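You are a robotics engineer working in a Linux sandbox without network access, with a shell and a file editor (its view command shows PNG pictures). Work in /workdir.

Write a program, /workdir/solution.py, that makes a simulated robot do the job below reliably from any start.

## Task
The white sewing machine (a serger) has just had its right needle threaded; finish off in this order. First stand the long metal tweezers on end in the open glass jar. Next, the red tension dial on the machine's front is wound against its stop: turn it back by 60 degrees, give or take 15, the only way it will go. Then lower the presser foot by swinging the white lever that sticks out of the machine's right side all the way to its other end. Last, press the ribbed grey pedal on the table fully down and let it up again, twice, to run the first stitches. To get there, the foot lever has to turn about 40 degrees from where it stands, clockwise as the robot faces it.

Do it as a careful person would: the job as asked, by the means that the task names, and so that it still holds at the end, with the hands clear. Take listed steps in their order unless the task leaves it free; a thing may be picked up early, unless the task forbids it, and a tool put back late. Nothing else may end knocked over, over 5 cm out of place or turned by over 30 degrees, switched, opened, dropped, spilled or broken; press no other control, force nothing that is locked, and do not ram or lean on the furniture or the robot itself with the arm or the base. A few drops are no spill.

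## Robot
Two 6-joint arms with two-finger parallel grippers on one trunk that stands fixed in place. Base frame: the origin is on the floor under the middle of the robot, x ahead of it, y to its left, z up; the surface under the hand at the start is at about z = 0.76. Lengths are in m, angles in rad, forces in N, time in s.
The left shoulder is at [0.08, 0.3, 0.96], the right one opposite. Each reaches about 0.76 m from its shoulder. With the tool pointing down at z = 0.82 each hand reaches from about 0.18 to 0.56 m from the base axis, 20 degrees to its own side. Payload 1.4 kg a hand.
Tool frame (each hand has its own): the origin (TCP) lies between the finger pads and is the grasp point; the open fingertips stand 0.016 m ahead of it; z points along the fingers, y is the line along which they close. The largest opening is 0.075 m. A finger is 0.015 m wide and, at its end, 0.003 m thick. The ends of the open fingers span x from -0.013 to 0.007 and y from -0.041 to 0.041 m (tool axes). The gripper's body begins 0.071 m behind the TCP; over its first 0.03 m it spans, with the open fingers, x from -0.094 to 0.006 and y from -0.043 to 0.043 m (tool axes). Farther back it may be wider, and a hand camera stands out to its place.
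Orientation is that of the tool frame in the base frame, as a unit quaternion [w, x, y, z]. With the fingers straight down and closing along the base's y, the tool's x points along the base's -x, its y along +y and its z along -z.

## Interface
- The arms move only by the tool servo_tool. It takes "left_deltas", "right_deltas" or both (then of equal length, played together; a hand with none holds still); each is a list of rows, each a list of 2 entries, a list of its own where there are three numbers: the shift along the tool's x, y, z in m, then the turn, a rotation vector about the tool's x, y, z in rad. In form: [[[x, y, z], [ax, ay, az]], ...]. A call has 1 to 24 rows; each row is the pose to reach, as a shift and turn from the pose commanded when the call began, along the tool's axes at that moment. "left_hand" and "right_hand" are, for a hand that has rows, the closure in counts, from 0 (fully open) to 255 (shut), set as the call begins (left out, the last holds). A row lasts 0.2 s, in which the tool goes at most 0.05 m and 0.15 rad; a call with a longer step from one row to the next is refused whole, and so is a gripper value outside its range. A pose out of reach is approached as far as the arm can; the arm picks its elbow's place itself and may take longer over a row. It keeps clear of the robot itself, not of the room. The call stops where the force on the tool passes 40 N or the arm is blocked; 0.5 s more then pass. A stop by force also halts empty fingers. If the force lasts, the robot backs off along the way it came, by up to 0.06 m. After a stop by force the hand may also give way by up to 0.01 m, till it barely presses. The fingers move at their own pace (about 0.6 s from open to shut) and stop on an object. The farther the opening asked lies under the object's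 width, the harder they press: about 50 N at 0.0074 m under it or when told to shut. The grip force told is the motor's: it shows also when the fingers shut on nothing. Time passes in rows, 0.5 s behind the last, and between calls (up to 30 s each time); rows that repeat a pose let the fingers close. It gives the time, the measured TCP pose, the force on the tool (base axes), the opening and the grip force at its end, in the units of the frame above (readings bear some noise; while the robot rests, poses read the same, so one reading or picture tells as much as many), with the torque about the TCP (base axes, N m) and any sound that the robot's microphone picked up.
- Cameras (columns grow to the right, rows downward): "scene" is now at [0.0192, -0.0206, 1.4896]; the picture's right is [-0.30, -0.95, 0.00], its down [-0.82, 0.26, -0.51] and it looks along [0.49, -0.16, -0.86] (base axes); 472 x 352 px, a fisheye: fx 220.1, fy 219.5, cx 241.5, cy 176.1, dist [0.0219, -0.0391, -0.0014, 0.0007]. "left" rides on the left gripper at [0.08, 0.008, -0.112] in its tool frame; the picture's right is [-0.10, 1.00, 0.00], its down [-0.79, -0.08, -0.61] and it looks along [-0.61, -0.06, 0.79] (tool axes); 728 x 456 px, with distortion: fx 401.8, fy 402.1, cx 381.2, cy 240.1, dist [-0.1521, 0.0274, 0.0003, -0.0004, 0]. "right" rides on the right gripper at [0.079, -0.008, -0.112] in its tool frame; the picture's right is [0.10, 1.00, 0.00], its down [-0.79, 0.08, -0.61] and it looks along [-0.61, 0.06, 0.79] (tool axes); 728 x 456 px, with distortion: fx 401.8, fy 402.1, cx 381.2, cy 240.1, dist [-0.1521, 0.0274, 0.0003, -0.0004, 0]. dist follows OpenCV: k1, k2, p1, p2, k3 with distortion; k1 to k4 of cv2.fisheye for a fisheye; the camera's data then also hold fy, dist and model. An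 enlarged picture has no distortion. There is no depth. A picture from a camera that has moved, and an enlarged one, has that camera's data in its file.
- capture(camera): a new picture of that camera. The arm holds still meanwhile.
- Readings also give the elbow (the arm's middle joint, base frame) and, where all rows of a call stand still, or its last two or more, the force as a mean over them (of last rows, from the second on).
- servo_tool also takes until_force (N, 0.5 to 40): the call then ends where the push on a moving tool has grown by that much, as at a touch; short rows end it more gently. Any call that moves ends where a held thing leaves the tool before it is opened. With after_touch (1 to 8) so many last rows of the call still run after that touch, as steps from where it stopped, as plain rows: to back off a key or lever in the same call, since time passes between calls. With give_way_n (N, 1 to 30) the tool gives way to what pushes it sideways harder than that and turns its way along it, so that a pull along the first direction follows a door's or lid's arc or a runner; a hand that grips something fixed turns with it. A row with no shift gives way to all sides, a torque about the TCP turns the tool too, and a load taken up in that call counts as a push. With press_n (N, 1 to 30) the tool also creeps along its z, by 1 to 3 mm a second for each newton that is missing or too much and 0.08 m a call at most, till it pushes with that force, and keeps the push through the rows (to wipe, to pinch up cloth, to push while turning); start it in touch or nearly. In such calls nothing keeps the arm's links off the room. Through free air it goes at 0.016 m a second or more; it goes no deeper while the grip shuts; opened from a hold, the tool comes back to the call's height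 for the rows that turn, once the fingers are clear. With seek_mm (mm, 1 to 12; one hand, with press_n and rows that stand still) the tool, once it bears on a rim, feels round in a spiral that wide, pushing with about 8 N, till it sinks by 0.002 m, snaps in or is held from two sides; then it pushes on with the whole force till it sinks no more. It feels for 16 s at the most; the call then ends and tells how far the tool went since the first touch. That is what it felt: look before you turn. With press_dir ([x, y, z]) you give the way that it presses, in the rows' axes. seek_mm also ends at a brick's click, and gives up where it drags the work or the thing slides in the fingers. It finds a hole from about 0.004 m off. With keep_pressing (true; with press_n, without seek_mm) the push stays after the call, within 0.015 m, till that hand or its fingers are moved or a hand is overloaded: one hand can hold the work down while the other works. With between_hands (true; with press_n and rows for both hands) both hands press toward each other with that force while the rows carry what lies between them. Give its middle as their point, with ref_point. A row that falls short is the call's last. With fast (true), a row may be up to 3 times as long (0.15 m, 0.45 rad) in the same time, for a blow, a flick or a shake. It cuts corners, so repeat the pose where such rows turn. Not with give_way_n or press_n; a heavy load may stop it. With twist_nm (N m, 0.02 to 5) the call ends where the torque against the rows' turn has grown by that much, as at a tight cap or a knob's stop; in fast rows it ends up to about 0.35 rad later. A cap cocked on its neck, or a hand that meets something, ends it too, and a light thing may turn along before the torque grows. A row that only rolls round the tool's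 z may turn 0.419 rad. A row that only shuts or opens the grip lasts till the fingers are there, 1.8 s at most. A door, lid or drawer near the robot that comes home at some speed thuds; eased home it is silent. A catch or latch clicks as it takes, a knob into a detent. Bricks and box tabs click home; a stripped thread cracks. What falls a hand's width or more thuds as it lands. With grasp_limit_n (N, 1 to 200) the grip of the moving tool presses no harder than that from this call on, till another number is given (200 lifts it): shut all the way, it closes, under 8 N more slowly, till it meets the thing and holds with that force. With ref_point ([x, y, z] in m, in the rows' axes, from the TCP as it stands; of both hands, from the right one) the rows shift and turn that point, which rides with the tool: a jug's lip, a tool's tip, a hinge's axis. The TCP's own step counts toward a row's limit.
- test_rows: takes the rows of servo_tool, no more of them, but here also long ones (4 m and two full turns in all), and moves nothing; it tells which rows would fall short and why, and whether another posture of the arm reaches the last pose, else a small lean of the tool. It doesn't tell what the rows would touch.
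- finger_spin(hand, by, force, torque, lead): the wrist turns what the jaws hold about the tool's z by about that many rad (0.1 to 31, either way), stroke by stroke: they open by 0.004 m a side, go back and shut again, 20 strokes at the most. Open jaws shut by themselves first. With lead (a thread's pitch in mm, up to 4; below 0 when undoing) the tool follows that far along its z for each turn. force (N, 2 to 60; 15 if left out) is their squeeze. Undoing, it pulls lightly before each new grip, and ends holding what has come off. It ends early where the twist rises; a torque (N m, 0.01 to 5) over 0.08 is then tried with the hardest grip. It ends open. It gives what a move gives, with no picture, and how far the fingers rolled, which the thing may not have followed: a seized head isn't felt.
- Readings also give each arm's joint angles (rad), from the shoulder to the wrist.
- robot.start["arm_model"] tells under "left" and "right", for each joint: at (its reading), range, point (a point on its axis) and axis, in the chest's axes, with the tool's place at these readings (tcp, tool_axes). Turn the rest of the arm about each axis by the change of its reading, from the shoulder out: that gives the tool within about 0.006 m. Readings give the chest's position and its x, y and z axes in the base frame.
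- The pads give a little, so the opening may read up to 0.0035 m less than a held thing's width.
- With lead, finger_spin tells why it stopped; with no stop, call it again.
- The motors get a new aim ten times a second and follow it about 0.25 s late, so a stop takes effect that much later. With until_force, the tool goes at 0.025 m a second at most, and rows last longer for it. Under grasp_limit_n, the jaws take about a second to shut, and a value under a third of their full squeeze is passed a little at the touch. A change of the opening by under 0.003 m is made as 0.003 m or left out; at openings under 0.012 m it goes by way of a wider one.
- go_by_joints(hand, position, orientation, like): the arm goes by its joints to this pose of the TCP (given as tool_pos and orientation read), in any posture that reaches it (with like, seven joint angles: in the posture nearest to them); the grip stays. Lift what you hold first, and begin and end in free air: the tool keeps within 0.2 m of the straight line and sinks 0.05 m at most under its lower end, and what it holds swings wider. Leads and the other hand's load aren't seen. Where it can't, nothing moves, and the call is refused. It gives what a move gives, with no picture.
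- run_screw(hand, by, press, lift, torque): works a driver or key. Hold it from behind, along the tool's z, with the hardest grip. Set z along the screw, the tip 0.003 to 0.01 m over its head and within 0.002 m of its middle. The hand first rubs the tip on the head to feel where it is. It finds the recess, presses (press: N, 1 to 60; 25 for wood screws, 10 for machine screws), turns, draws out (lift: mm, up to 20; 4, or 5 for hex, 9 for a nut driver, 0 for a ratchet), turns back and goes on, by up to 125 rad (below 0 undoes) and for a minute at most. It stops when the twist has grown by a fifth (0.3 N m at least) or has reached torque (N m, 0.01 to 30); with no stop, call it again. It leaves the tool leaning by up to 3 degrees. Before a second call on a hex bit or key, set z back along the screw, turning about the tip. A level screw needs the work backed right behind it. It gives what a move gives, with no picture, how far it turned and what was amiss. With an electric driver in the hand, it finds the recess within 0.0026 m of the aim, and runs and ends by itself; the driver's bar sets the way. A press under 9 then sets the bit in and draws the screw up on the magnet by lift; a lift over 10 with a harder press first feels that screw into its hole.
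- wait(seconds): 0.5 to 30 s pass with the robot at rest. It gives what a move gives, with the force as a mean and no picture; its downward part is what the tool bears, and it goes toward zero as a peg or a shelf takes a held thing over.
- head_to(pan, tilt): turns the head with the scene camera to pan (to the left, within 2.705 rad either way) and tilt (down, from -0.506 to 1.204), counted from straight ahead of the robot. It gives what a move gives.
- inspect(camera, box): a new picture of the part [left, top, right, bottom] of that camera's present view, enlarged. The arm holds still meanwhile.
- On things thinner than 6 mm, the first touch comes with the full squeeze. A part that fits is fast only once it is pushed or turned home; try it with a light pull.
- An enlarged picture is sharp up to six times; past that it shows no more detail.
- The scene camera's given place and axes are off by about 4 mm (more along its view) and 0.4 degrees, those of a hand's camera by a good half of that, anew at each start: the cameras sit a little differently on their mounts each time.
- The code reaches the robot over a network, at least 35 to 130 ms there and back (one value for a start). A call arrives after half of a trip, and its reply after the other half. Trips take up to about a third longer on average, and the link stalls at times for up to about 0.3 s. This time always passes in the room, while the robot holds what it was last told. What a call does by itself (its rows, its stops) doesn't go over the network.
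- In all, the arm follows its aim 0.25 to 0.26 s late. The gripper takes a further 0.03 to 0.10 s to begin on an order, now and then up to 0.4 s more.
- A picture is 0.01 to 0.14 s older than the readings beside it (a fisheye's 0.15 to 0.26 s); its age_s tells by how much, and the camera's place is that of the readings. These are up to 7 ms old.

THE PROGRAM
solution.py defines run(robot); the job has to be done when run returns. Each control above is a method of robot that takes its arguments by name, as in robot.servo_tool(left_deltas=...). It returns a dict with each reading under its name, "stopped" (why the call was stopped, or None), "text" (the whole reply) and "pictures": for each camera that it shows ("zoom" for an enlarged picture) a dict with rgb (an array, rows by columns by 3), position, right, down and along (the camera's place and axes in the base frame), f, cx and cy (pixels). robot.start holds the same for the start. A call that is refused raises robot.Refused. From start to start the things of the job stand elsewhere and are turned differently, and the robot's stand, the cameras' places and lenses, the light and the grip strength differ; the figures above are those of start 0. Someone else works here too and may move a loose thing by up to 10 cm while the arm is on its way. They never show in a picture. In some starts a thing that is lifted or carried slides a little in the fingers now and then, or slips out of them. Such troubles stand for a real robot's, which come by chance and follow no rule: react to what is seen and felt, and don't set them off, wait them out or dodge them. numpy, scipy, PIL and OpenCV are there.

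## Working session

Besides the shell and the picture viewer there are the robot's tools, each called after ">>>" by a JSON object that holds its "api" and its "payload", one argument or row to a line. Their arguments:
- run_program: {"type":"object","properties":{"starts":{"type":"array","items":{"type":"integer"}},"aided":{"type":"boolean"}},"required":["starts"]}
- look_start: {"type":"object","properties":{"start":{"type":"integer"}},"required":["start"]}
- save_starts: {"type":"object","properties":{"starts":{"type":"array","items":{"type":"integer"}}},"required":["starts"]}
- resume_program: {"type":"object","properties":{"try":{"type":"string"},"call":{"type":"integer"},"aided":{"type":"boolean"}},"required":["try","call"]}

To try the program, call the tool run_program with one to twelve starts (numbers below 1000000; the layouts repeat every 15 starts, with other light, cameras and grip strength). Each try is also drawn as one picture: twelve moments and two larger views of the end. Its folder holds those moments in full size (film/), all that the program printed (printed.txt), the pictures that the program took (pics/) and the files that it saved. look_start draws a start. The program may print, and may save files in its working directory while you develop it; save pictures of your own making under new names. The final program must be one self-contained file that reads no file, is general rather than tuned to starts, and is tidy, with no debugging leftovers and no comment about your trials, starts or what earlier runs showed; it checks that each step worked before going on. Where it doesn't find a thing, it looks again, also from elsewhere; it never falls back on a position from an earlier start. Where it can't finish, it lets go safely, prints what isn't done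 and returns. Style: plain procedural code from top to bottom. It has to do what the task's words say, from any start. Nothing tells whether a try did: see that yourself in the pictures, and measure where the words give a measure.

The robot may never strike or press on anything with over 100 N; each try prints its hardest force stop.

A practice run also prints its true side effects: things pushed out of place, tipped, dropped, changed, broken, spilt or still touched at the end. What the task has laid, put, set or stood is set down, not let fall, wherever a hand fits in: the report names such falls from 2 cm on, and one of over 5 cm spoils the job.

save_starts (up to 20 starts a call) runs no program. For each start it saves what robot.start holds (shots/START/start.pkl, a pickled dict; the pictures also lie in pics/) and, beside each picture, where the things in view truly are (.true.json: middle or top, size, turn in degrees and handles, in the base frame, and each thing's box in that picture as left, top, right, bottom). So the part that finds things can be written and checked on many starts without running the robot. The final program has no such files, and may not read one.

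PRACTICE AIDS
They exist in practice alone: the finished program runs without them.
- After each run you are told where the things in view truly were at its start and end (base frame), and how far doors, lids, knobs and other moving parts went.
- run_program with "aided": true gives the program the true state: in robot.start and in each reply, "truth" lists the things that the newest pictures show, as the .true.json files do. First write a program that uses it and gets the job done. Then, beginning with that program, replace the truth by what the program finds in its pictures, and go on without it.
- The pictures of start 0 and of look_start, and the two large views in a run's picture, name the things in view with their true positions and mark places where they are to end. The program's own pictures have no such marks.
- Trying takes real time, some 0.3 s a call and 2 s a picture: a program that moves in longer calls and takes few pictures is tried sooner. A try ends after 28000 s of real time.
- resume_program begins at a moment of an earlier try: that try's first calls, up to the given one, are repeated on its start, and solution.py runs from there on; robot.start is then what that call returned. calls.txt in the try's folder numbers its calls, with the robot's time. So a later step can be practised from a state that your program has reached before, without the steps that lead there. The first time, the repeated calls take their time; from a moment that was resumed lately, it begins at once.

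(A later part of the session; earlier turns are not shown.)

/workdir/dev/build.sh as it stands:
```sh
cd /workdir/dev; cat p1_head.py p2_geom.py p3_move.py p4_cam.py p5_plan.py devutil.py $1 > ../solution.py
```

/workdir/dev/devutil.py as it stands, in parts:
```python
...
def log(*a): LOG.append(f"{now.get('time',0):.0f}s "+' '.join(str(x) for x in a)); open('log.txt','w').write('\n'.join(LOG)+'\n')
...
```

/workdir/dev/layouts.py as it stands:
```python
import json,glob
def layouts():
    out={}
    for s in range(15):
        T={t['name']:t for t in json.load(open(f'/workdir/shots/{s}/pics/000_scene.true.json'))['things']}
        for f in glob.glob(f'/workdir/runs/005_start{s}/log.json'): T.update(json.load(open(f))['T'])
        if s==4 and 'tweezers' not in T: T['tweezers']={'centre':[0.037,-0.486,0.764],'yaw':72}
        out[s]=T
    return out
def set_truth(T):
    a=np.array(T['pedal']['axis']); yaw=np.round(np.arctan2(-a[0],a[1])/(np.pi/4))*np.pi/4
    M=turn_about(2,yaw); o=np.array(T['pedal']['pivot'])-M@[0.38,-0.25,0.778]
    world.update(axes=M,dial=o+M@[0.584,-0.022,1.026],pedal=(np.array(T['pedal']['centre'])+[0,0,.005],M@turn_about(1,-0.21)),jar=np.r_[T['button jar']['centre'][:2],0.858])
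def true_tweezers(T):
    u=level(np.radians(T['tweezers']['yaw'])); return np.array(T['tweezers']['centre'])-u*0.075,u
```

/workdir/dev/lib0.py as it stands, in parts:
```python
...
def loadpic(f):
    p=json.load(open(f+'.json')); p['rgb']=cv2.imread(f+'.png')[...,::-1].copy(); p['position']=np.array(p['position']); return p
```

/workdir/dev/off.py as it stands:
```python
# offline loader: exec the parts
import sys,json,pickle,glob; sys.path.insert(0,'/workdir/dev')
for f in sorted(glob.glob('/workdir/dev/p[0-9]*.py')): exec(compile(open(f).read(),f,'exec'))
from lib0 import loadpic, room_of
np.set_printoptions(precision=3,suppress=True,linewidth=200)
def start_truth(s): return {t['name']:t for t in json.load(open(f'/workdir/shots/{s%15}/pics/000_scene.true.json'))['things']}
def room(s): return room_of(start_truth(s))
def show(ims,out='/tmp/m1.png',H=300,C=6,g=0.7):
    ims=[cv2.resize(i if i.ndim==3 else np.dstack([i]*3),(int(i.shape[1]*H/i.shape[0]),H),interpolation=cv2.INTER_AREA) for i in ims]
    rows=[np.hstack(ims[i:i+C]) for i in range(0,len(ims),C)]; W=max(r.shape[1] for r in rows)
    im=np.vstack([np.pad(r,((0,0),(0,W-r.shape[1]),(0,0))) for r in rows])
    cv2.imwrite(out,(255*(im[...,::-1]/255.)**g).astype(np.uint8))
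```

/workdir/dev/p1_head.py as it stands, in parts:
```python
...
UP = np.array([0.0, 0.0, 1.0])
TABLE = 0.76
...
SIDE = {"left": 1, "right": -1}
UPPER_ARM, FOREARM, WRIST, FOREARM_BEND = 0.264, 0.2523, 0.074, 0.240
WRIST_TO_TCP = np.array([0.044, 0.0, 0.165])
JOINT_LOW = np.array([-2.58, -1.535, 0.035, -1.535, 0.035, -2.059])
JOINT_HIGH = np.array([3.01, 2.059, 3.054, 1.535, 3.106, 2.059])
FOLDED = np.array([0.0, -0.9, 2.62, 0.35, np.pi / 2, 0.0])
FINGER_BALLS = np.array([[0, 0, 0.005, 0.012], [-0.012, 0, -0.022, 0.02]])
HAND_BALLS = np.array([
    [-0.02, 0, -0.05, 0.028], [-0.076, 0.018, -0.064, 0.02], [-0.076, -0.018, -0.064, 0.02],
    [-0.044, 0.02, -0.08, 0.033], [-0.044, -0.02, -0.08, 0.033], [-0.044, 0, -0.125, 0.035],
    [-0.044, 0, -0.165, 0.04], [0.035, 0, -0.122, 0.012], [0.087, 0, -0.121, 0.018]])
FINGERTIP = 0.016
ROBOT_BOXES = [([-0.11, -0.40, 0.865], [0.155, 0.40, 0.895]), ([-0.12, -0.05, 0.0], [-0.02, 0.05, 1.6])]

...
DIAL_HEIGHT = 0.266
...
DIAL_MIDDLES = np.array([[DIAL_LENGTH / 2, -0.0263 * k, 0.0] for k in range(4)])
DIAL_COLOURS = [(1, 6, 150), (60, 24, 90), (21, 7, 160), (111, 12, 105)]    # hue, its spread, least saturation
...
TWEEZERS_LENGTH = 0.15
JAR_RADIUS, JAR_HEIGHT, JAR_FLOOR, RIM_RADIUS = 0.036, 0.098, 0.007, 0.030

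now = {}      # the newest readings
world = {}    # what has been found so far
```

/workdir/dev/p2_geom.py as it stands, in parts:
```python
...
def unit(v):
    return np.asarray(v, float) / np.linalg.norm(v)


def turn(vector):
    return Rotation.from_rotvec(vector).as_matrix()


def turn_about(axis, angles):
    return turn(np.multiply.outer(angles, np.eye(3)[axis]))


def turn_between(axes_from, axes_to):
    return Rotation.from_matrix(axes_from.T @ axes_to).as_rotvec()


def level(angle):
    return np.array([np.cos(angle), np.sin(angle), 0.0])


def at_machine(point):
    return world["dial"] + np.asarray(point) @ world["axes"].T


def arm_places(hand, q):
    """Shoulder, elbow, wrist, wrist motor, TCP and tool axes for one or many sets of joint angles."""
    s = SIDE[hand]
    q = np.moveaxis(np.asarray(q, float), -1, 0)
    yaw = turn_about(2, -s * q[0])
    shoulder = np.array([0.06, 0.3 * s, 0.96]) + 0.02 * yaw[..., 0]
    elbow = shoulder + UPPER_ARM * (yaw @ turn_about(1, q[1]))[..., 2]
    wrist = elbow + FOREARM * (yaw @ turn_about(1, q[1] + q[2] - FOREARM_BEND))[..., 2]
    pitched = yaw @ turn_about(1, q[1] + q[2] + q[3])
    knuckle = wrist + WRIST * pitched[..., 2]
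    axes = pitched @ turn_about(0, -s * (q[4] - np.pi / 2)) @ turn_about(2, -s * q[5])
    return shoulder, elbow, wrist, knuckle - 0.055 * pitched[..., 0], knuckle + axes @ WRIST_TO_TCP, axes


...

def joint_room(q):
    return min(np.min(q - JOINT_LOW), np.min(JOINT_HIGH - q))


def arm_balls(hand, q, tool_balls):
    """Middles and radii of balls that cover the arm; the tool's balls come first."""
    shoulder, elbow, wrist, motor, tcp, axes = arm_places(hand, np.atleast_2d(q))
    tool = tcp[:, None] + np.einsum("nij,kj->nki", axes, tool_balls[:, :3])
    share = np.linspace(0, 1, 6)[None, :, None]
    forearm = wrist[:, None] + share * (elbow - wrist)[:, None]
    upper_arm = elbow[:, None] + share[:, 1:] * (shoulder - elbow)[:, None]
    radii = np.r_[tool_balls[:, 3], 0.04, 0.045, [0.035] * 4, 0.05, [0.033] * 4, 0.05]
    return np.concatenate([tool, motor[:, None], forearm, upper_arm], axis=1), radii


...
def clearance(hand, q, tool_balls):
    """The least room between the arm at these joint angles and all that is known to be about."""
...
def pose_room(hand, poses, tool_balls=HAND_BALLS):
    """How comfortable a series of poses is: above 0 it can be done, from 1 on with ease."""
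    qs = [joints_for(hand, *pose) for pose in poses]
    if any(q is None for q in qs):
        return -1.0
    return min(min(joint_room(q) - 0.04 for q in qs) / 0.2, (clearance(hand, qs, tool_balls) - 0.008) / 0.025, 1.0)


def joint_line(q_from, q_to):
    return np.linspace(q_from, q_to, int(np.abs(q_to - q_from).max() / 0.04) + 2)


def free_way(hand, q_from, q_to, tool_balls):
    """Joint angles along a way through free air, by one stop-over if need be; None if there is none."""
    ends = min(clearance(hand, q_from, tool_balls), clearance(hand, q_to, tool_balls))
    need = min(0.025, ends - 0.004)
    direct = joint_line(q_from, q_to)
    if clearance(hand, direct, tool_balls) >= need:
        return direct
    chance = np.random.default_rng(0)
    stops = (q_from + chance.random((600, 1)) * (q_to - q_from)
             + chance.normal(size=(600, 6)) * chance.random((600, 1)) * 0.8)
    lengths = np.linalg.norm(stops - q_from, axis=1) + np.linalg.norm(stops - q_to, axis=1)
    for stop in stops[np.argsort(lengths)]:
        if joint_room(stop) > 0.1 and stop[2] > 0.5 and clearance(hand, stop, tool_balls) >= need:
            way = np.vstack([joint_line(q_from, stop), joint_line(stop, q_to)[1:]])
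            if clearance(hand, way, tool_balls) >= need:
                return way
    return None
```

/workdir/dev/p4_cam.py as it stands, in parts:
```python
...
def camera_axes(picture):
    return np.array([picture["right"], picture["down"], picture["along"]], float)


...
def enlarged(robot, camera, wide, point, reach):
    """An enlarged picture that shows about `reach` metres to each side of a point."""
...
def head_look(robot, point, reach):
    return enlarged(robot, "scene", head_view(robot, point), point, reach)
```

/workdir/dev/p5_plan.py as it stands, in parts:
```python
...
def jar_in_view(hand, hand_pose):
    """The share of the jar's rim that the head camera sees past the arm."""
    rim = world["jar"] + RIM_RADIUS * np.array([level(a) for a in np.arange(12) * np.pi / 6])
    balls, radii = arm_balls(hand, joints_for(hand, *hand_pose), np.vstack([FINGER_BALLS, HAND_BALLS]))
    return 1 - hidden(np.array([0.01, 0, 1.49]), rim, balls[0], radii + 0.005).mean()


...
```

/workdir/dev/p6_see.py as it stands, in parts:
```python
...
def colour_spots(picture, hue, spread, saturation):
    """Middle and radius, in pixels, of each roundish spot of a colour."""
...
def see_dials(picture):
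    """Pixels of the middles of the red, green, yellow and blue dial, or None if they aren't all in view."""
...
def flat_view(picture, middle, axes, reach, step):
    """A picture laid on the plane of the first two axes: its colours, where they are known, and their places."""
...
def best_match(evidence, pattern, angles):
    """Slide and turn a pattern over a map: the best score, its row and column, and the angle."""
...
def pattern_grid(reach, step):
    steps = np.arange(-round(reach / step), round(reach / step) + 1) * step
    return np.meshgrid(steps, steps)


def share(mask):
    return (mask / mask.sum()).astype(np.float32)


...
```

```bash
cd /workdir/dev && mkdir -p old && cp p*.py devutil.py old/ && python - <<'E'
s=open('p1_head.py').read()
s=s.replace('JOINT_LOW = np.array([-2.58, -1.535, 0.035,','JOINT_LOW = np.array([-2.58, -1.535, 0.42,')
s=s.replace('FOLDED = np.array([0.0, -0.9, 2.62, 0.35, np.pi / 2, 0.0])','RAISED = np.array([0.0, -0.6, 1.3, 0.6, np.pi / 2, 0.0])')
s=s.replace('''FINGERTIP = 0.016
''','''TOOL_BALLS = np.vstack([FINGER_BALLS, HAND_BALLS])
FINGERTIP = 0.016
''')
s=s.replace('''now = {}      # the newest readings
world = {}    # what has been found so far
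''','''PEDAL_SLOPE, PEDAL_HEIGHT, RIB_PITCH = np.radians(12), 0.043, 0.0107

# How far an arm may truly be from its readings: six joint zeros, then its base's shift and tilt.
ERROR_SPREAD = np.r_[np.radians([0.8, 0.8, 0.8, 4, 3, 2]), 0.02, 0.015, 0.015, np.radians([0.7, 1, 1])]
NO_ERROR = np.zeros(12)

now = {}      # the newest readings
world = {}    # what has been found so far
arms = {}     # for each hand: its camera's mount, its sightings of the dials and the error fitted to them
''')
open('p1_head.py','w').write(s)
s=open('p2_geom.py').read()
a=s.index('def arm_places'); b=s.index('def joint_room')
s=s[:a]+'''def arm_places(hand, q, error=None):
    """Shoulder, elbow, wrist, wrist motor, TCP and tool axes for one or many sets of joint readings."""
    s = SIDE[hand]
    error = arms[hand]["error"] if error is None else error
    q = np.moveaxis(q + error[:6], -1, 0)
    yaw = turn(error[9:]) @ turn_about(2, -s * q[0])
    shoulder = ARM_BASE * [1, s, 1] + error[6:9] + SHOULDER * yaw[..., 0]
    elbow = shoulder + UPPER_ARM * (yaw @ turn_about(1, q[1]))[..., 2]
    wrist = elbow + FOREARM * (yaw @ turn_about(1, q[1] + q[2] - FOREARM_BEND))[..., 2]
    pitched = yaw @ turn_about(1, q[1] + q[2] + q[3])
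    knuckle = wrist + WRIST * pitched[..., 2]
    axes = pitched @ turn_about(0, -s * (q[4] - np.pi / 2)) @ turn_about(2, -s * q[5])
    return shoulder, elbow, wrist, knuckle - 0.055 * pitched[..., 0], knuckle + axes @ WRIST_TO_TCP, axes


def joints_for(hand, tcp, axes):
    """Joint readings that give this pose; for a pose out of reach they lie outside their ranges."""
    s = SIDE[hand]
    error = arms[hand]["error"]
    knuckle = turn(-error[9:]) @ (tcp - axes @ WRIST_TO_TCP - ARM_BASE * [1, s, 1] - error[6:9])
    yaw = np.arctan2(knuckle[1], knuckle[0])
    local = turn_about(2, -yaw) @ turn(-error[9:]) @ axes
    pitch = np.arctan2(local[0, 2], local[2, 2]) % (2 * np.pi)
    out = np.hypot(knuckle[0], knuckle[1]) - SHOULDER - WRIST * np.sin(pitch)
    high = knuckle[2] - WRIST * np.cos(pitch)
    elbow = np.arccos(np.clip((out ** 2 + high ** 2 - UPPER_ARM ** 2 - FOREARM ** 2) / (2 * UPPER_ARM * FOREARM), -1, 1))
    lean = np.arctan2(out, high) - np.arctan2(FOREARM * np.sin(elbow), UPPER_ARM + FOREARM * np.cos(elbow))
    swing = np.pi / 2 + s * np.arcsin(np.clip(local[1, 2], -1, 1))
    roll = -s * np.arctan2(local[1, 0], local[1, 1])
    return np.array([-s * yaw, lean, elbow + FOREARM_BEND, pitch - lean - elbow - FOREARM_BEND, swing, roll]) - error[:6]


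'''+s[b:]
s=s.replace('''    qs = [joints_for(hand, *pose) for pose in poses]
    if any(q is None for q in qs):
        return -1.0
    return min(min(joint_room(q) - 0.04 for q in qs) / 0.2, (clearance(hand, qs, tool_balls) - 0.008) / 0.025, 1.0)''','''    qs = np.array([joints_for(hand, *one) for one in poses])
    if joint_room(qs) < 0.04:
        return -1.0
    return min((joint_room(qs) - 0.04) / 0.2, (clearance(hand, qs, tool_balls) - 0.008) / 0.025, 1.0)''')
s=s.replace("np.vstack([FINGER_BALLS, HAND_BALLS])","TOOL_BALLS")
s=s.replace("share = np.linspace(0, 1, 6)[None, :, None]","steps = np.linspace(0, 1, 6)[None, :, None]").replace("share * (elbow","steps * (elbow").replace("share[:, 1:]","steps[:, 1:]")
s=s.replace("joint_room(stop) > 0.1 and stop[2] > 0.5 and","joint_room(stop) > 0.1 and")
open('p2_geom.py','w').write(s)
s=open('p1_head.py').read()
s=s.replace('UPPER_ARM, FOREARM, WRIST, FOREARM_BEND = 0.264,','ARM_BASE = np.array([0.06, 0.3, 0.96])\nSHOULDER, UPPER_ARM, FOREARM, WRIST, FOREARM_BEND = 0.02, 0.264,')
open('p1_head.py','w').write(s)
s=open('p5_plan.py').read().replace("np.vstack([FINGER_BALLS, HAND_BALLS])","TOOL_BALLS"); open('p5_plan.py','w').write(s)
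E
cat > p3_move.py <<'E'
# ---------------------------------------------------------------- moving

def call(control, **arguments):
    reply = control(**arguments)
    now.update(reply)
    return reply


def joints(hand):
    return np.delete(np.array(now[hand + "_joint angles"], float), 2)


def pose(hand):
    return arm_places(hand, joints(hand))[4:]


def force(hand):
    return np.array(now[hand + "_ft_force"])


def play(robot, hand, way, **options):
    """One call along these joint readings, as steps from the first of them."""
    tcps, axes = arm_places(hand, np.array(way), NO_ERROR)[4:]
    rows = [[(axes[0].T @ (tcp - tcps[0])).tolist(), turn_between(axes[0], turned).tolist()]
            for tcp, turned in zip(tcps[1:], axes[1:])]
    return call(robot.servo_tool, **{hand + "_deltas": rows}, **options)


def trace(robot, hand, poses, **options):
    """One call from where the hand is through these poses."""
    return play(robot, hand, [joints(hand)] + [joints_for(hand, *one) for one in poses], **options)


def move(robot, hand, tcp, axes, step=0.02, **options):
    here, turned = pose(hand)
    spin = turn_between(turned, axes)
    count = int(np.clip(np.ceil(max(np.linalg.norm(tcp - here) / step, np.linalg.norm(spin) / 0.1)), 1, 24))
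    parts = np.arange(1, count + 1) / count
    return trace(robot, hand, [(here + (tcp - here) * part, turned @ turn(spin * part)) for part in parts], **options)


def settle(robot, hand, tcp, axes, within=0.002, step=0.02):
    """Go straight to a pose, adding what is missing until the sticking joints have got there."""
    for _ in range(8):
        here, turned = pose(hand)
        if np.linalg.norm(tcp - here) < within and np.linalg.norm(turn_between(turned, axes)) < 10 * within + 0.01:
            return
        if move(robot, hand, tcp, axes, step)["stopped"] and np.linalg.norm(tcp - pose(hand)[0]) > 0.02:
            raise RuntimeError(f"the {hand} arm was stopped: {now['stopped']}")


def set_opening(robot, hand, opening, **options):
    closure = int(round(255 * (1 - opening / 0.075)))
    return play(robot, hand, [joints(hand)] * 5, **{hand + "_hand": closure}, **options)


def follow(robot, hand, way):
    """Go along a finely stepped way of joint readings, in rows as long as the arm takes them."""
    tcps, axes = arm_places(hand, way, NO_ERROR)[4:]
    kept = [0]
    for k in range(2, len(way)):
        if np.linalg.norm(tcps[k] - tcps[kept[-1]]) > 0.045 or np.linalg.norm(turn_between(axes[kept[-1]], axes[k])) > 0.14:
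            kept.append(k - 1)
    kept.append(len(way) - 1)
    for first in range(0, len(kept) - 1, 24):
        if play(robot, hand, way[kept[first:first + 25]])["stopped"]:
            raise RuntimeError(f"the {hand} arm was stopped: {now['stopped']}")


def travel(robot, hand, q_to, load=(), within=0.01):
    """Go through free air to these joint readings; `load` holds balls that cover what the hand carries."""
    way = free_way(hand, joints(hand), q_to, np.vstack([TOOL_BALLS, *load]))
    if way is None:
        raise RuntimeError(f"no free way for the {hand} arm")
    follow(robot, hand, way)
    settle(robot, hand, *arm_places(hand, q_to)[4:], within=within)


E
sed -i 's|/ 0.04) + 2)|/ 0.02) + 2)|' p2_geom.py
cat >> p4_cam.py <<'E'
def hand_view(robot, hand):
    """The hand camera's picture, with the place and axes that the camera truly has."""
    call(robot.wait, seconds=0.5)
    return on_hand(hand, call(robot.capture, camera=hand)["pictures"][hand])


def on_hand(hand, picture):
    tcp, axes = pose(hand)
    place, turned = arms[hand]["camera"]
    right, down, along = turned @ axes.T
    return dict(picture, position=tcp + axes @ place, right=right, down=down, along=along)


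def hand_look(robot, hand, point, reach):
    return on_hand(hand, enlarged(robot, hand, hand_view(robot, hand), point, reach))


def rays(picture, pixels):
    """The directions in which an enlarged picture's pixels look, in the base frame."""
    ways = np.c_[(pixels - [picture["cx"], picture["cy"]]) / picture["f"], np.ones(len(pixels))] @ camera_axes(picture)
    return ways / np.linalg.norm(ways, axis=1, keepdims=True)


def at_height(eye, ways, height):
    return eye + ways * (height - eye[2]) / ways[..., 2:]


def view_choices(hand, point, toward, near, far):
    """Joint readings with which the hand's camera sees a point past the fingers, about from the side `toward`."""
    chance = np.random.default_rng(0)
    place, turned = arms[hand]["camera"]
    sight = unit(turned.T @ [0, -0.33, 1])
    choices = []
    for _ in range(700):
        back = unit(toward + chance.uniform(-0.45, 0.45, 3))
        axes = turn(back * chance.uniform(0, 2 * np.pi)) @ Rotation.align_vectors([-back], [sight])[0].as_matrix()
        q = joints_for(hand, point + back * chance.uniform(near, far) - axes @ place, axes)
        if joint_room(q) > 0.15 and clearance(hand, q, TOOL_BALLS) > 0.055:
            choices.append(q)
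    return np.array(choices).reshape(-1, 6)


E
cat >> p6_see.py <<'E'


def see_jar(picture, point, reach):
    """The jar's golden rim near a point: score and middle."""
    step = 0.0008
    colours, known, places = flat_view(picture, np.r_[point[:2], TABLE + JAR_HEIGHT], np.eye(3), reach, step)
    red, green, blue = np.moveaxis(cv2.GaussianBlur(colours, (0, 0), 1.0), -1, 0)
    gold = (1.5 * green - 0.5 * red - blue) / (cv2.blur(green, (31, 31)) + 15)
    lines = cv2.morphologyEx(gold, cv2.MORPH_TOPHAT, cv2.getStructuringElement(cv2.MORPH_ELLIPSE, (13, 13)))
    off_rim = abs(np.hypot(*pattern_grid(0.04, step)) - RIM_RADIUS)
    pattern = share(off_rim < 0.0012) - share((off_rim > 0.004) & (off_rim < 0.009))
    score, place, _ = best_match(np.clip(lines / 0.3, 0, 1) * known, pattern, [0.0])
    return score, places[place]


def see_pedal(picture, point, reach):
    """The pedal's nine dark ribs near a point: score, their middle and the axes of the raised pedal."""
    step = 0.001
    slope = turn_about(1, -PEDAL_SLOPE)
    colours, known, places = flat_view(picture, np.r_[point[:2], TABLE + PEDAL_HEIGHT], world["axes"] @ slope, reach, step)
    grey = cv2.GaussianBlur(np.log(colours.mean(axis=-1) + 8), (0, 0), 0.8)
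    grooves = cv2.morphologyEx(grey, cv2.MORPH_BLACKHAT, np.ones((9, 9)))
    x, y = pattern_grid(0.075, step)
    ribs = (abs(x) < 4.5 * RIB_PITCH) & (abs(y) < 0.033) & (np.cos(2 * np.pi * x / RIB_PITCH) > 0.5)
    between = (abs(x) < 0.056) & (abs(y) < 0.04) & ~cv2.dilate(ribs.astype(np.uint8), np.ones((5, 5))).astype(bool)
    score, place, angle = best_match(np.clip(grooves / 0.25, 0, 1) * known, share(ribs) - share(between),
                                     np.radians(np.arange(-40, 41, 2)))
    middle = at_height(picture["position"], places[place] - picture["position"], TABLE + PEDAL_HEIGHT)
    return score, middle, world["axes"] @ turn_about(2, angle) @ slope


def see_pointer(picture):
    """The angle of the dark mark on the red dial, clockwise from upright as one faces it, or None."""
    step = 0.0002
    colours, known, _ = flat_view(picture, world["dial"], world["axes"] @ [[0, 0], [0, -1], [1, 0]], 0.016, step)
    hsv = cv2.cvtColor(cv2.GaussianBlur(colours, (0, 0), 2).astype(np.uint8), cv2.COLOR_RGB2HSV).astype(int)
    hue, spread, saturation = DIAL_COLOURS[0]
    knob = ((abs((hsv[..., 0] - hue + 90) % 180 - 90) <= spread) & (hsv[..., 1] > saturation) & known).astype(np.uint8)
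    knob = cv2.erode(cv2.morphologyEx(knob, cv2.MORPH_CLOSE, np.ones((15, 15))), np.ones((5, 5)))
    red = cv2.GaussianBlur(np.log(colours[..., 0] + 5), (0, 0), 1.0)
    marks = cv2.morphologyEx(red, cv2.MORPH_BLACKHAT, np.ones((11, 11))) * knob
    x, y = pattern_grid(0.004, step)
    pattern = share((abs(x) < 0.0024) & (abs(y) < 0.0004)) - share((abs(x) < 0.0024) & (abs(abs(y) - 0.0012) < 0.0005))
    score, _, angle = best_match(marks, pattern, np.radians(np.arange(-88, 89, 1.0)))
    return angle if score > 0.2 else None
E
sed -i 's/PEDAL_SLOPE, PEDAL_HEIGHT/PEDAL_SLOPE, PEDAL_HEIGHT/; s/RIM_RADIUS = 0.036, 0.098, 0.007, 0.030/RIM_RADIUS = 0.036, 0.098, 0.007, 0.0285/' p1_head.py
cat > p7_find.py <<'E'


# ---------------------------------------------------------------- finding

def get_ready(robot):
    """Note how the hand cameras are mounted, and raise both arms out of the head camera's way."""
    now.update(robot.start)
    world.clear()
    for hand in SIDE:
        arms[hand] = {"error": NO_ERROR, "sightings": [], "first": joints(hand)}
        tcp, axes = pose(hand)
        picture = robot.start["pictures"][hand]
        arms[hand]["camera"] = (axes.T @ (picture["position"] - tcp), camera_axes(picture) @ axes)
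        lifted = joints(hand)
        lifted[1] = RAISED[1]
        follow(robot, hand, np.vstack([joint_line(joints(hand), lifted), joint_line(lifted, RAISED)[1:]]))


def find_machine(robot):
    """Find the row of four dials, which gives the serger's place and axes."""
    first_pan = robot.start["head pan, tilt"][0]
    for distance in (0.62, 0.45, 0.8):
        for pan in first_pan + np.array([0.2, -0.2, 0.6, -0.6, 1.0, -1.0, 1.4, -1.4]):
            point = level(pan) * distance + UP * (TABLE + DIAL_HEIGHT)
            for reach in (0.22, 0.12):
                picture = head_look(robot, point, reach)
                pixels = see_dials(picture)
                if pixels is None:
                    break
                dials = at_height(picture["position"], rays(picture, pixels), TABLE + DIAL_HEIGHT)
                point = dials.mean(axis=0)
            else:
                row = np.polyfit(DIAL_MIDDLES[:, 1], dials, 1)[0]
                world["axes"] = turn_about(2, np.arctan2(-row[0], row[1]))
                world["dial"] = world["dial by head"] = point - world["axes"] @ DIAL_MIDDLES.mean(axis=0)
                return
    raise RuntimeError("the serger's dials aren't to be seen")


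def sight_dials(robot, hand):
    """Look at the dials with a hand's camera, and fit the arm's error to all its sightings so far."""
    arm = arms[hand]
    picture = hand_look(robot, hand, at_machine(DIAL_MIDDLES.mean(axis=0)), 0.1)
    pixels = see_dials(picture)
    if pixels is None:
        return
    arm["sightings"].append((joints(hand), rays(picture, pixels) @ pose(hand)[1]))
    qs, ways = (np.array(column) for column in zip(*arm["sightings"]))
    first_place = arm_places(hand, arm["first"], NO_ERROR)[4]

    def misfit(guess):
        error, shift = guess[:12], np.r_[guess[12:], 0.0]
        tcps, axes = arm_places(hand, qs, error)[4:]
        dials = world["dial by head"] + shift + DIAL_MIDDLES @ world["axes"].T
        aside = np.cross((dials - tcps[:, None]) @ axes - arm["camera"][0], ways)
        common = aside.mean(axis=1, keepdims=True)
        return np.r_[common.ravel() / 0.0015, (aside - common).ravel() / 0.0003, error / ERROR_SPREAD,
                     shift / 0.008, (arm_places(hand, arm["first"], error)[4] - first_place) / 0.003]

    fit = least_squares(misfit, np.zeros(14), loss="soft_l1", f_scale=2, x_scale=0.01).x
    arm["error"] = fit[:12]
    world["dial"] = world["dial by head"] + np.r_[fit[12:], 0.0]


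def calibrate(robot, hand):
    """Learn how far an arm is from its readings, by looking at the dials from very different postures."""
    if len(arms[hand]["sightings"]) >= SIGHTINGS:
        return
    set_opening(robot, hand, 0.075)
    toward = world["axes"] @ unit([-1, 0, 0.35])
    choices = view_choices(hand, at_machine(DIAL_MIDDLES.mean(axis=0)), toward, 0.2, 0.5)
    visited = [joints(hand)]
    for _ in range(min(2 * SIGHTINGS, len(choices))):
        q = choices[np.argmax(np.linalg.norm(choices[:, None] - visited, axis=-1).min(axis=1))]
        visited.append(q)
        if free_way(hand, joints(hand), q, TOOL_BALLS) is not None:
            travel(robot, hand, q, within=0.025)
            sight_dials(robot, hand)
        if len(arms[hand]["sightings"]) >= SIGHTINGS:
            return
    raise RuntimeError(f"the {hand} hand's camera doesn't see the dials")
E
sed -i 's/^NO_ERROR = np.zeros(12)/NO_ERROR = np.zeros(12)\nSIGHTINGS = 7/' p1_head.py
cat >> off.py <<'E'
def init(s):
    st=pickle.load(open(f'/workdir/shots/{s%15}/start.pkl','rb')); now.update(st); world.clear()
    for hand in SIDE:
        arms[hand] = {"error": NO_ERROR, "sightings": [], "first": joints(hand)}
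        tcp, axes = pose(hand); picture = st["pictures"][hand]
        arms[hand]["camera"] = (axes.T @ (picture["position"] - tcp), camera_axes(picture) @ axes)
        now[hand+'_joint angles']=np.insert(RAISED,2,0)
    M,o=room(s); T=start_truth(s)
    world.update(axes=M,dial=o+M@[0.584,-0.022,1.026],pedal=(np.array(T['pedal']['centre'])+[0,0,.005],M@turn_about(1,-0.21)))
    if 'button jar' in T: world['jar']=np.r_[T['button jar']['centre'][:2],0.858]
    return st
E
cat > /tmp/t7.py <<'E'
exec(open('/workdir/dev/off.py').read())
import layouts,time; L=layouts.layouts()
for s in (1,2,4,5,8,10,12,13):
    st=init(s); M,o=room(s); out=[]
    for n in ('012','015','018','021'):
        p=loadpic(f'/workdir/runs/005_start{s}/pics/{n}_zoom'); h,w=p['rgb'].shape[:2]
        m=at_height(p['position'],rays(p,np.array([[w/2,h/2]]))[0],0.8)
        sc,c=see_jar(p,m,0.22); sp,cp,A=see_pedal(p,m,0.22)
        out.append(f"{sc:.2f} {((c-world['jar'])@M*1000).round()[:2]} | {sp:.2f} {((cp-world['pedal'][0])@M*1000).round()[:2]} {np.degrees(turn_between(world['pedal'][1],A))[2]:.0f}")
    print(s,*out,sep='   ')
print([k for k in st if 'head' in k], arms['right']['camera'],arms['left']['camera'])
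for s in range(15):
    st=init(s); d=at_machine(DIAL_MIDDLES.mean(0))
    print(s,st['head pan, tilt'],round(np.arctan2(d[1],d[0]),2),np.hypot(*d[:2]).round(2),[len(view_choices(h,d,world['axes']@unit([-1,0,.35]),.2,.5)) for h in SIDE])
init(9)
for n in ('012','018'):
    p=loadpic(f'/workdir/runs/006_start9/pics/{n}_zoom'); px=colour_spots(p,*DIAL_COLOURS[0]); px=px[np.argmax(px[:,2])]; r=rays(p,px[None,:2])[0]
    c=p['position']+r*(0.591-p['position'][0])/r[0]; world['dial']=c-[.007,0,0]; print(c,np.degrees(see_pointer(p)))
E
python /tmp/t7.py
```

```text
1   0.04 [ 139. -276.] | 0.24 [-32.   2.] 0   0.80 [0. 5.] | 0.22 [-58.  37.] 2   0.19 [-5.  9.] | 0.14 [ 20. 348.] 0   0.04 [ 230. -321.] | 0.47 [ 4. 19.] 0
2   0.07 [ 127. -490.] | 0.52 [12.  2.] 0   0.68 [-3.  4.] | 0.46 [-24.   7.] 0   0.64 [-5.  6.] | 0.15 [-337.  367.] 0   0.07 [ 354. -295.] | 0.88 [-0.  5.] 0
4   0.05 [  -4. -299.] | 0.15 [-158.   28.] -22   0.79 [-10.  -1.] | 0.18 [-165.    9.] -22   0.77 [-12.   1.] | 0.12 [-119.  323.] -39   0.04 [ 159. -142.] | 0.16 [104. -81.] -2
5   0.04 [ 121. -202.] | 0.58 [1. 4.] 0   0.87 [-9.  5.] | 0.47 [-63.   5.] 0   0.04 [  4. 417.] | 0.15 [-121.  589.] 18   0.86 [-10.   7.] | 0.95 [-5.  5.] 0
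8   0.05 [  99. -208.] | 0.48 [-48.   7.] 0   0.82 [-20.   4.] | 0.45 [-51.   5.] 0   0.03 [-164.  106.] | 0.11 [  7. 370.] -2   0.83 [-17.   4.] | 0.88 [-14.   5.] 0
10   0.08 [ -78. -377.] | 0.34 [18. -3.] -0   0.41 [-13.  -7.] | 0.19 [ -3. 311.] 25   0.81 [-11.  -6.] | 0.19 [ -5. 298.] 20   0.05 [ 158. -376.] | 0.55 [-8. -3.] -0
12   0.05 [ 128. -318.] | 0.46 [-2.  0.] -4   0.85 [-6.  2.] | 0.28 [-61.  34.] 4   0.45 [-5.  1.] | 0.13 [-156.  277.] -10   0.04 [ 161. -268.] | 0.74 [-2.  2.] 0
13   0.16 [-7. -8.] | 0.56 [-3. -8.] 0   0.83 [-2. -5.] | 0.47 [-33.  -3.] 0   0.12 [2. 2.] | 0.13 [-219.  420.] 31   0.06 [  12. -195.] | 0.92 [ 2. -8.] 0
['head pan, tilt'] (array([ 0.08 , -0.007, -0.111]), array([[ 0.097,  0.995,  0.001],
       [-0.788,  0.077, -0.611],
       [-0.608,  0.059,  0.792]])) (array([ 0.079,  0.008, -0.11 ]), array([[-0.097,  0.995,  0.002],
       [-0.787, -0.075, -0.613],
       [-0.61 , -0.061,  0.79 ]]))
0 [-0.307, 1.031] -0.1 0.59 [163, 223]
1 [-0.773, 1.141] -0.27 0.61 [106, 260]
2 [-0.709, 1.201] -0.23 0.71 [97, 277]
3 [0.044, 0.702] -0.1 0.64 [163, 231]
4 [-0.853, 1.105] -0.96 0.65 [40, 108]
5 [0.569, 1.091] 0.68 0.59 [74, 150]
6 [-0.311, 0.812] -0.23 0.71 [97, 277]
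7 [-0.595, 0.78] -0.19 0.6 [132, 244]
8 [-0.737, 1.201] -0.1 0.59 [162, 223]
9 [-0.117, 1.201] -0.1 0.59 [162, 224]
10 [-0.679, 0.745] -0.86 0.79 [11, 271]
11 [-0.761, 1.157] -0.23 0.71 [97, 278]
12 [-0.545, 0.691] -0.25 0.66 [104, 280]
13 [0.44, 0.789] 0.69 0.64 [114, 123]
14 [0.049, 0.942] -0.16 0.7 [128, 260]
[ 0.591 -0.025  1.029] -55.0
[ 0.591 -0.025  1.03 ] -55.0
```

```bash
cd /workdir/dev && cat > /tmp/t6.py <<'E'
exec(open('/workdir/dev/off.py').read())
ims=[]
def grid(im,n):
    im=im.astype(np.uint8).copy()
    for k in range(-n,n+1):
        for j in range(-n,n+1): cv2.circle(im,(200+k*200//n,200+j*200//n),1,(255,0,0) if k or j else (0,255,0),-1)
    return im
A=np.array([[0,0],[-1,0],[0,-1.]]); B=np.array([[1,0],[0,0],[0,-1.]])
for s in (5,10,13):
    p=loadpic(f'/workdir/runs/005_start{s}/pics/009_zoom'); M,o=room(s); d=see_dials(p); P=at_height(p['position'],rays(p,d),1.026); p['position']=p['position']+(o+M@[.591,-.0615,1.026]-P.mean(0))
    ims.append(grid(flat_view(p,o+M@[.658,-.164,.964],M@A,0.06,0.0003)[0],6))
for n,ax,c in (('023',A,[.658,-.164,.964]),('026',B,[.663,-.164,.964]),('028',B,[.663,-.164,.964])):
    p=loadpic(f'/workdir/runs/006_start9/pics/{n}_right'); ims.append(grid(flat_view(p,np.array(c),ax,0.06,0.0003)[0],6))
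show(ims,H=450,C=3,g=0.6)
E
python /tmp/t6.py
```

```text
(no output)
```

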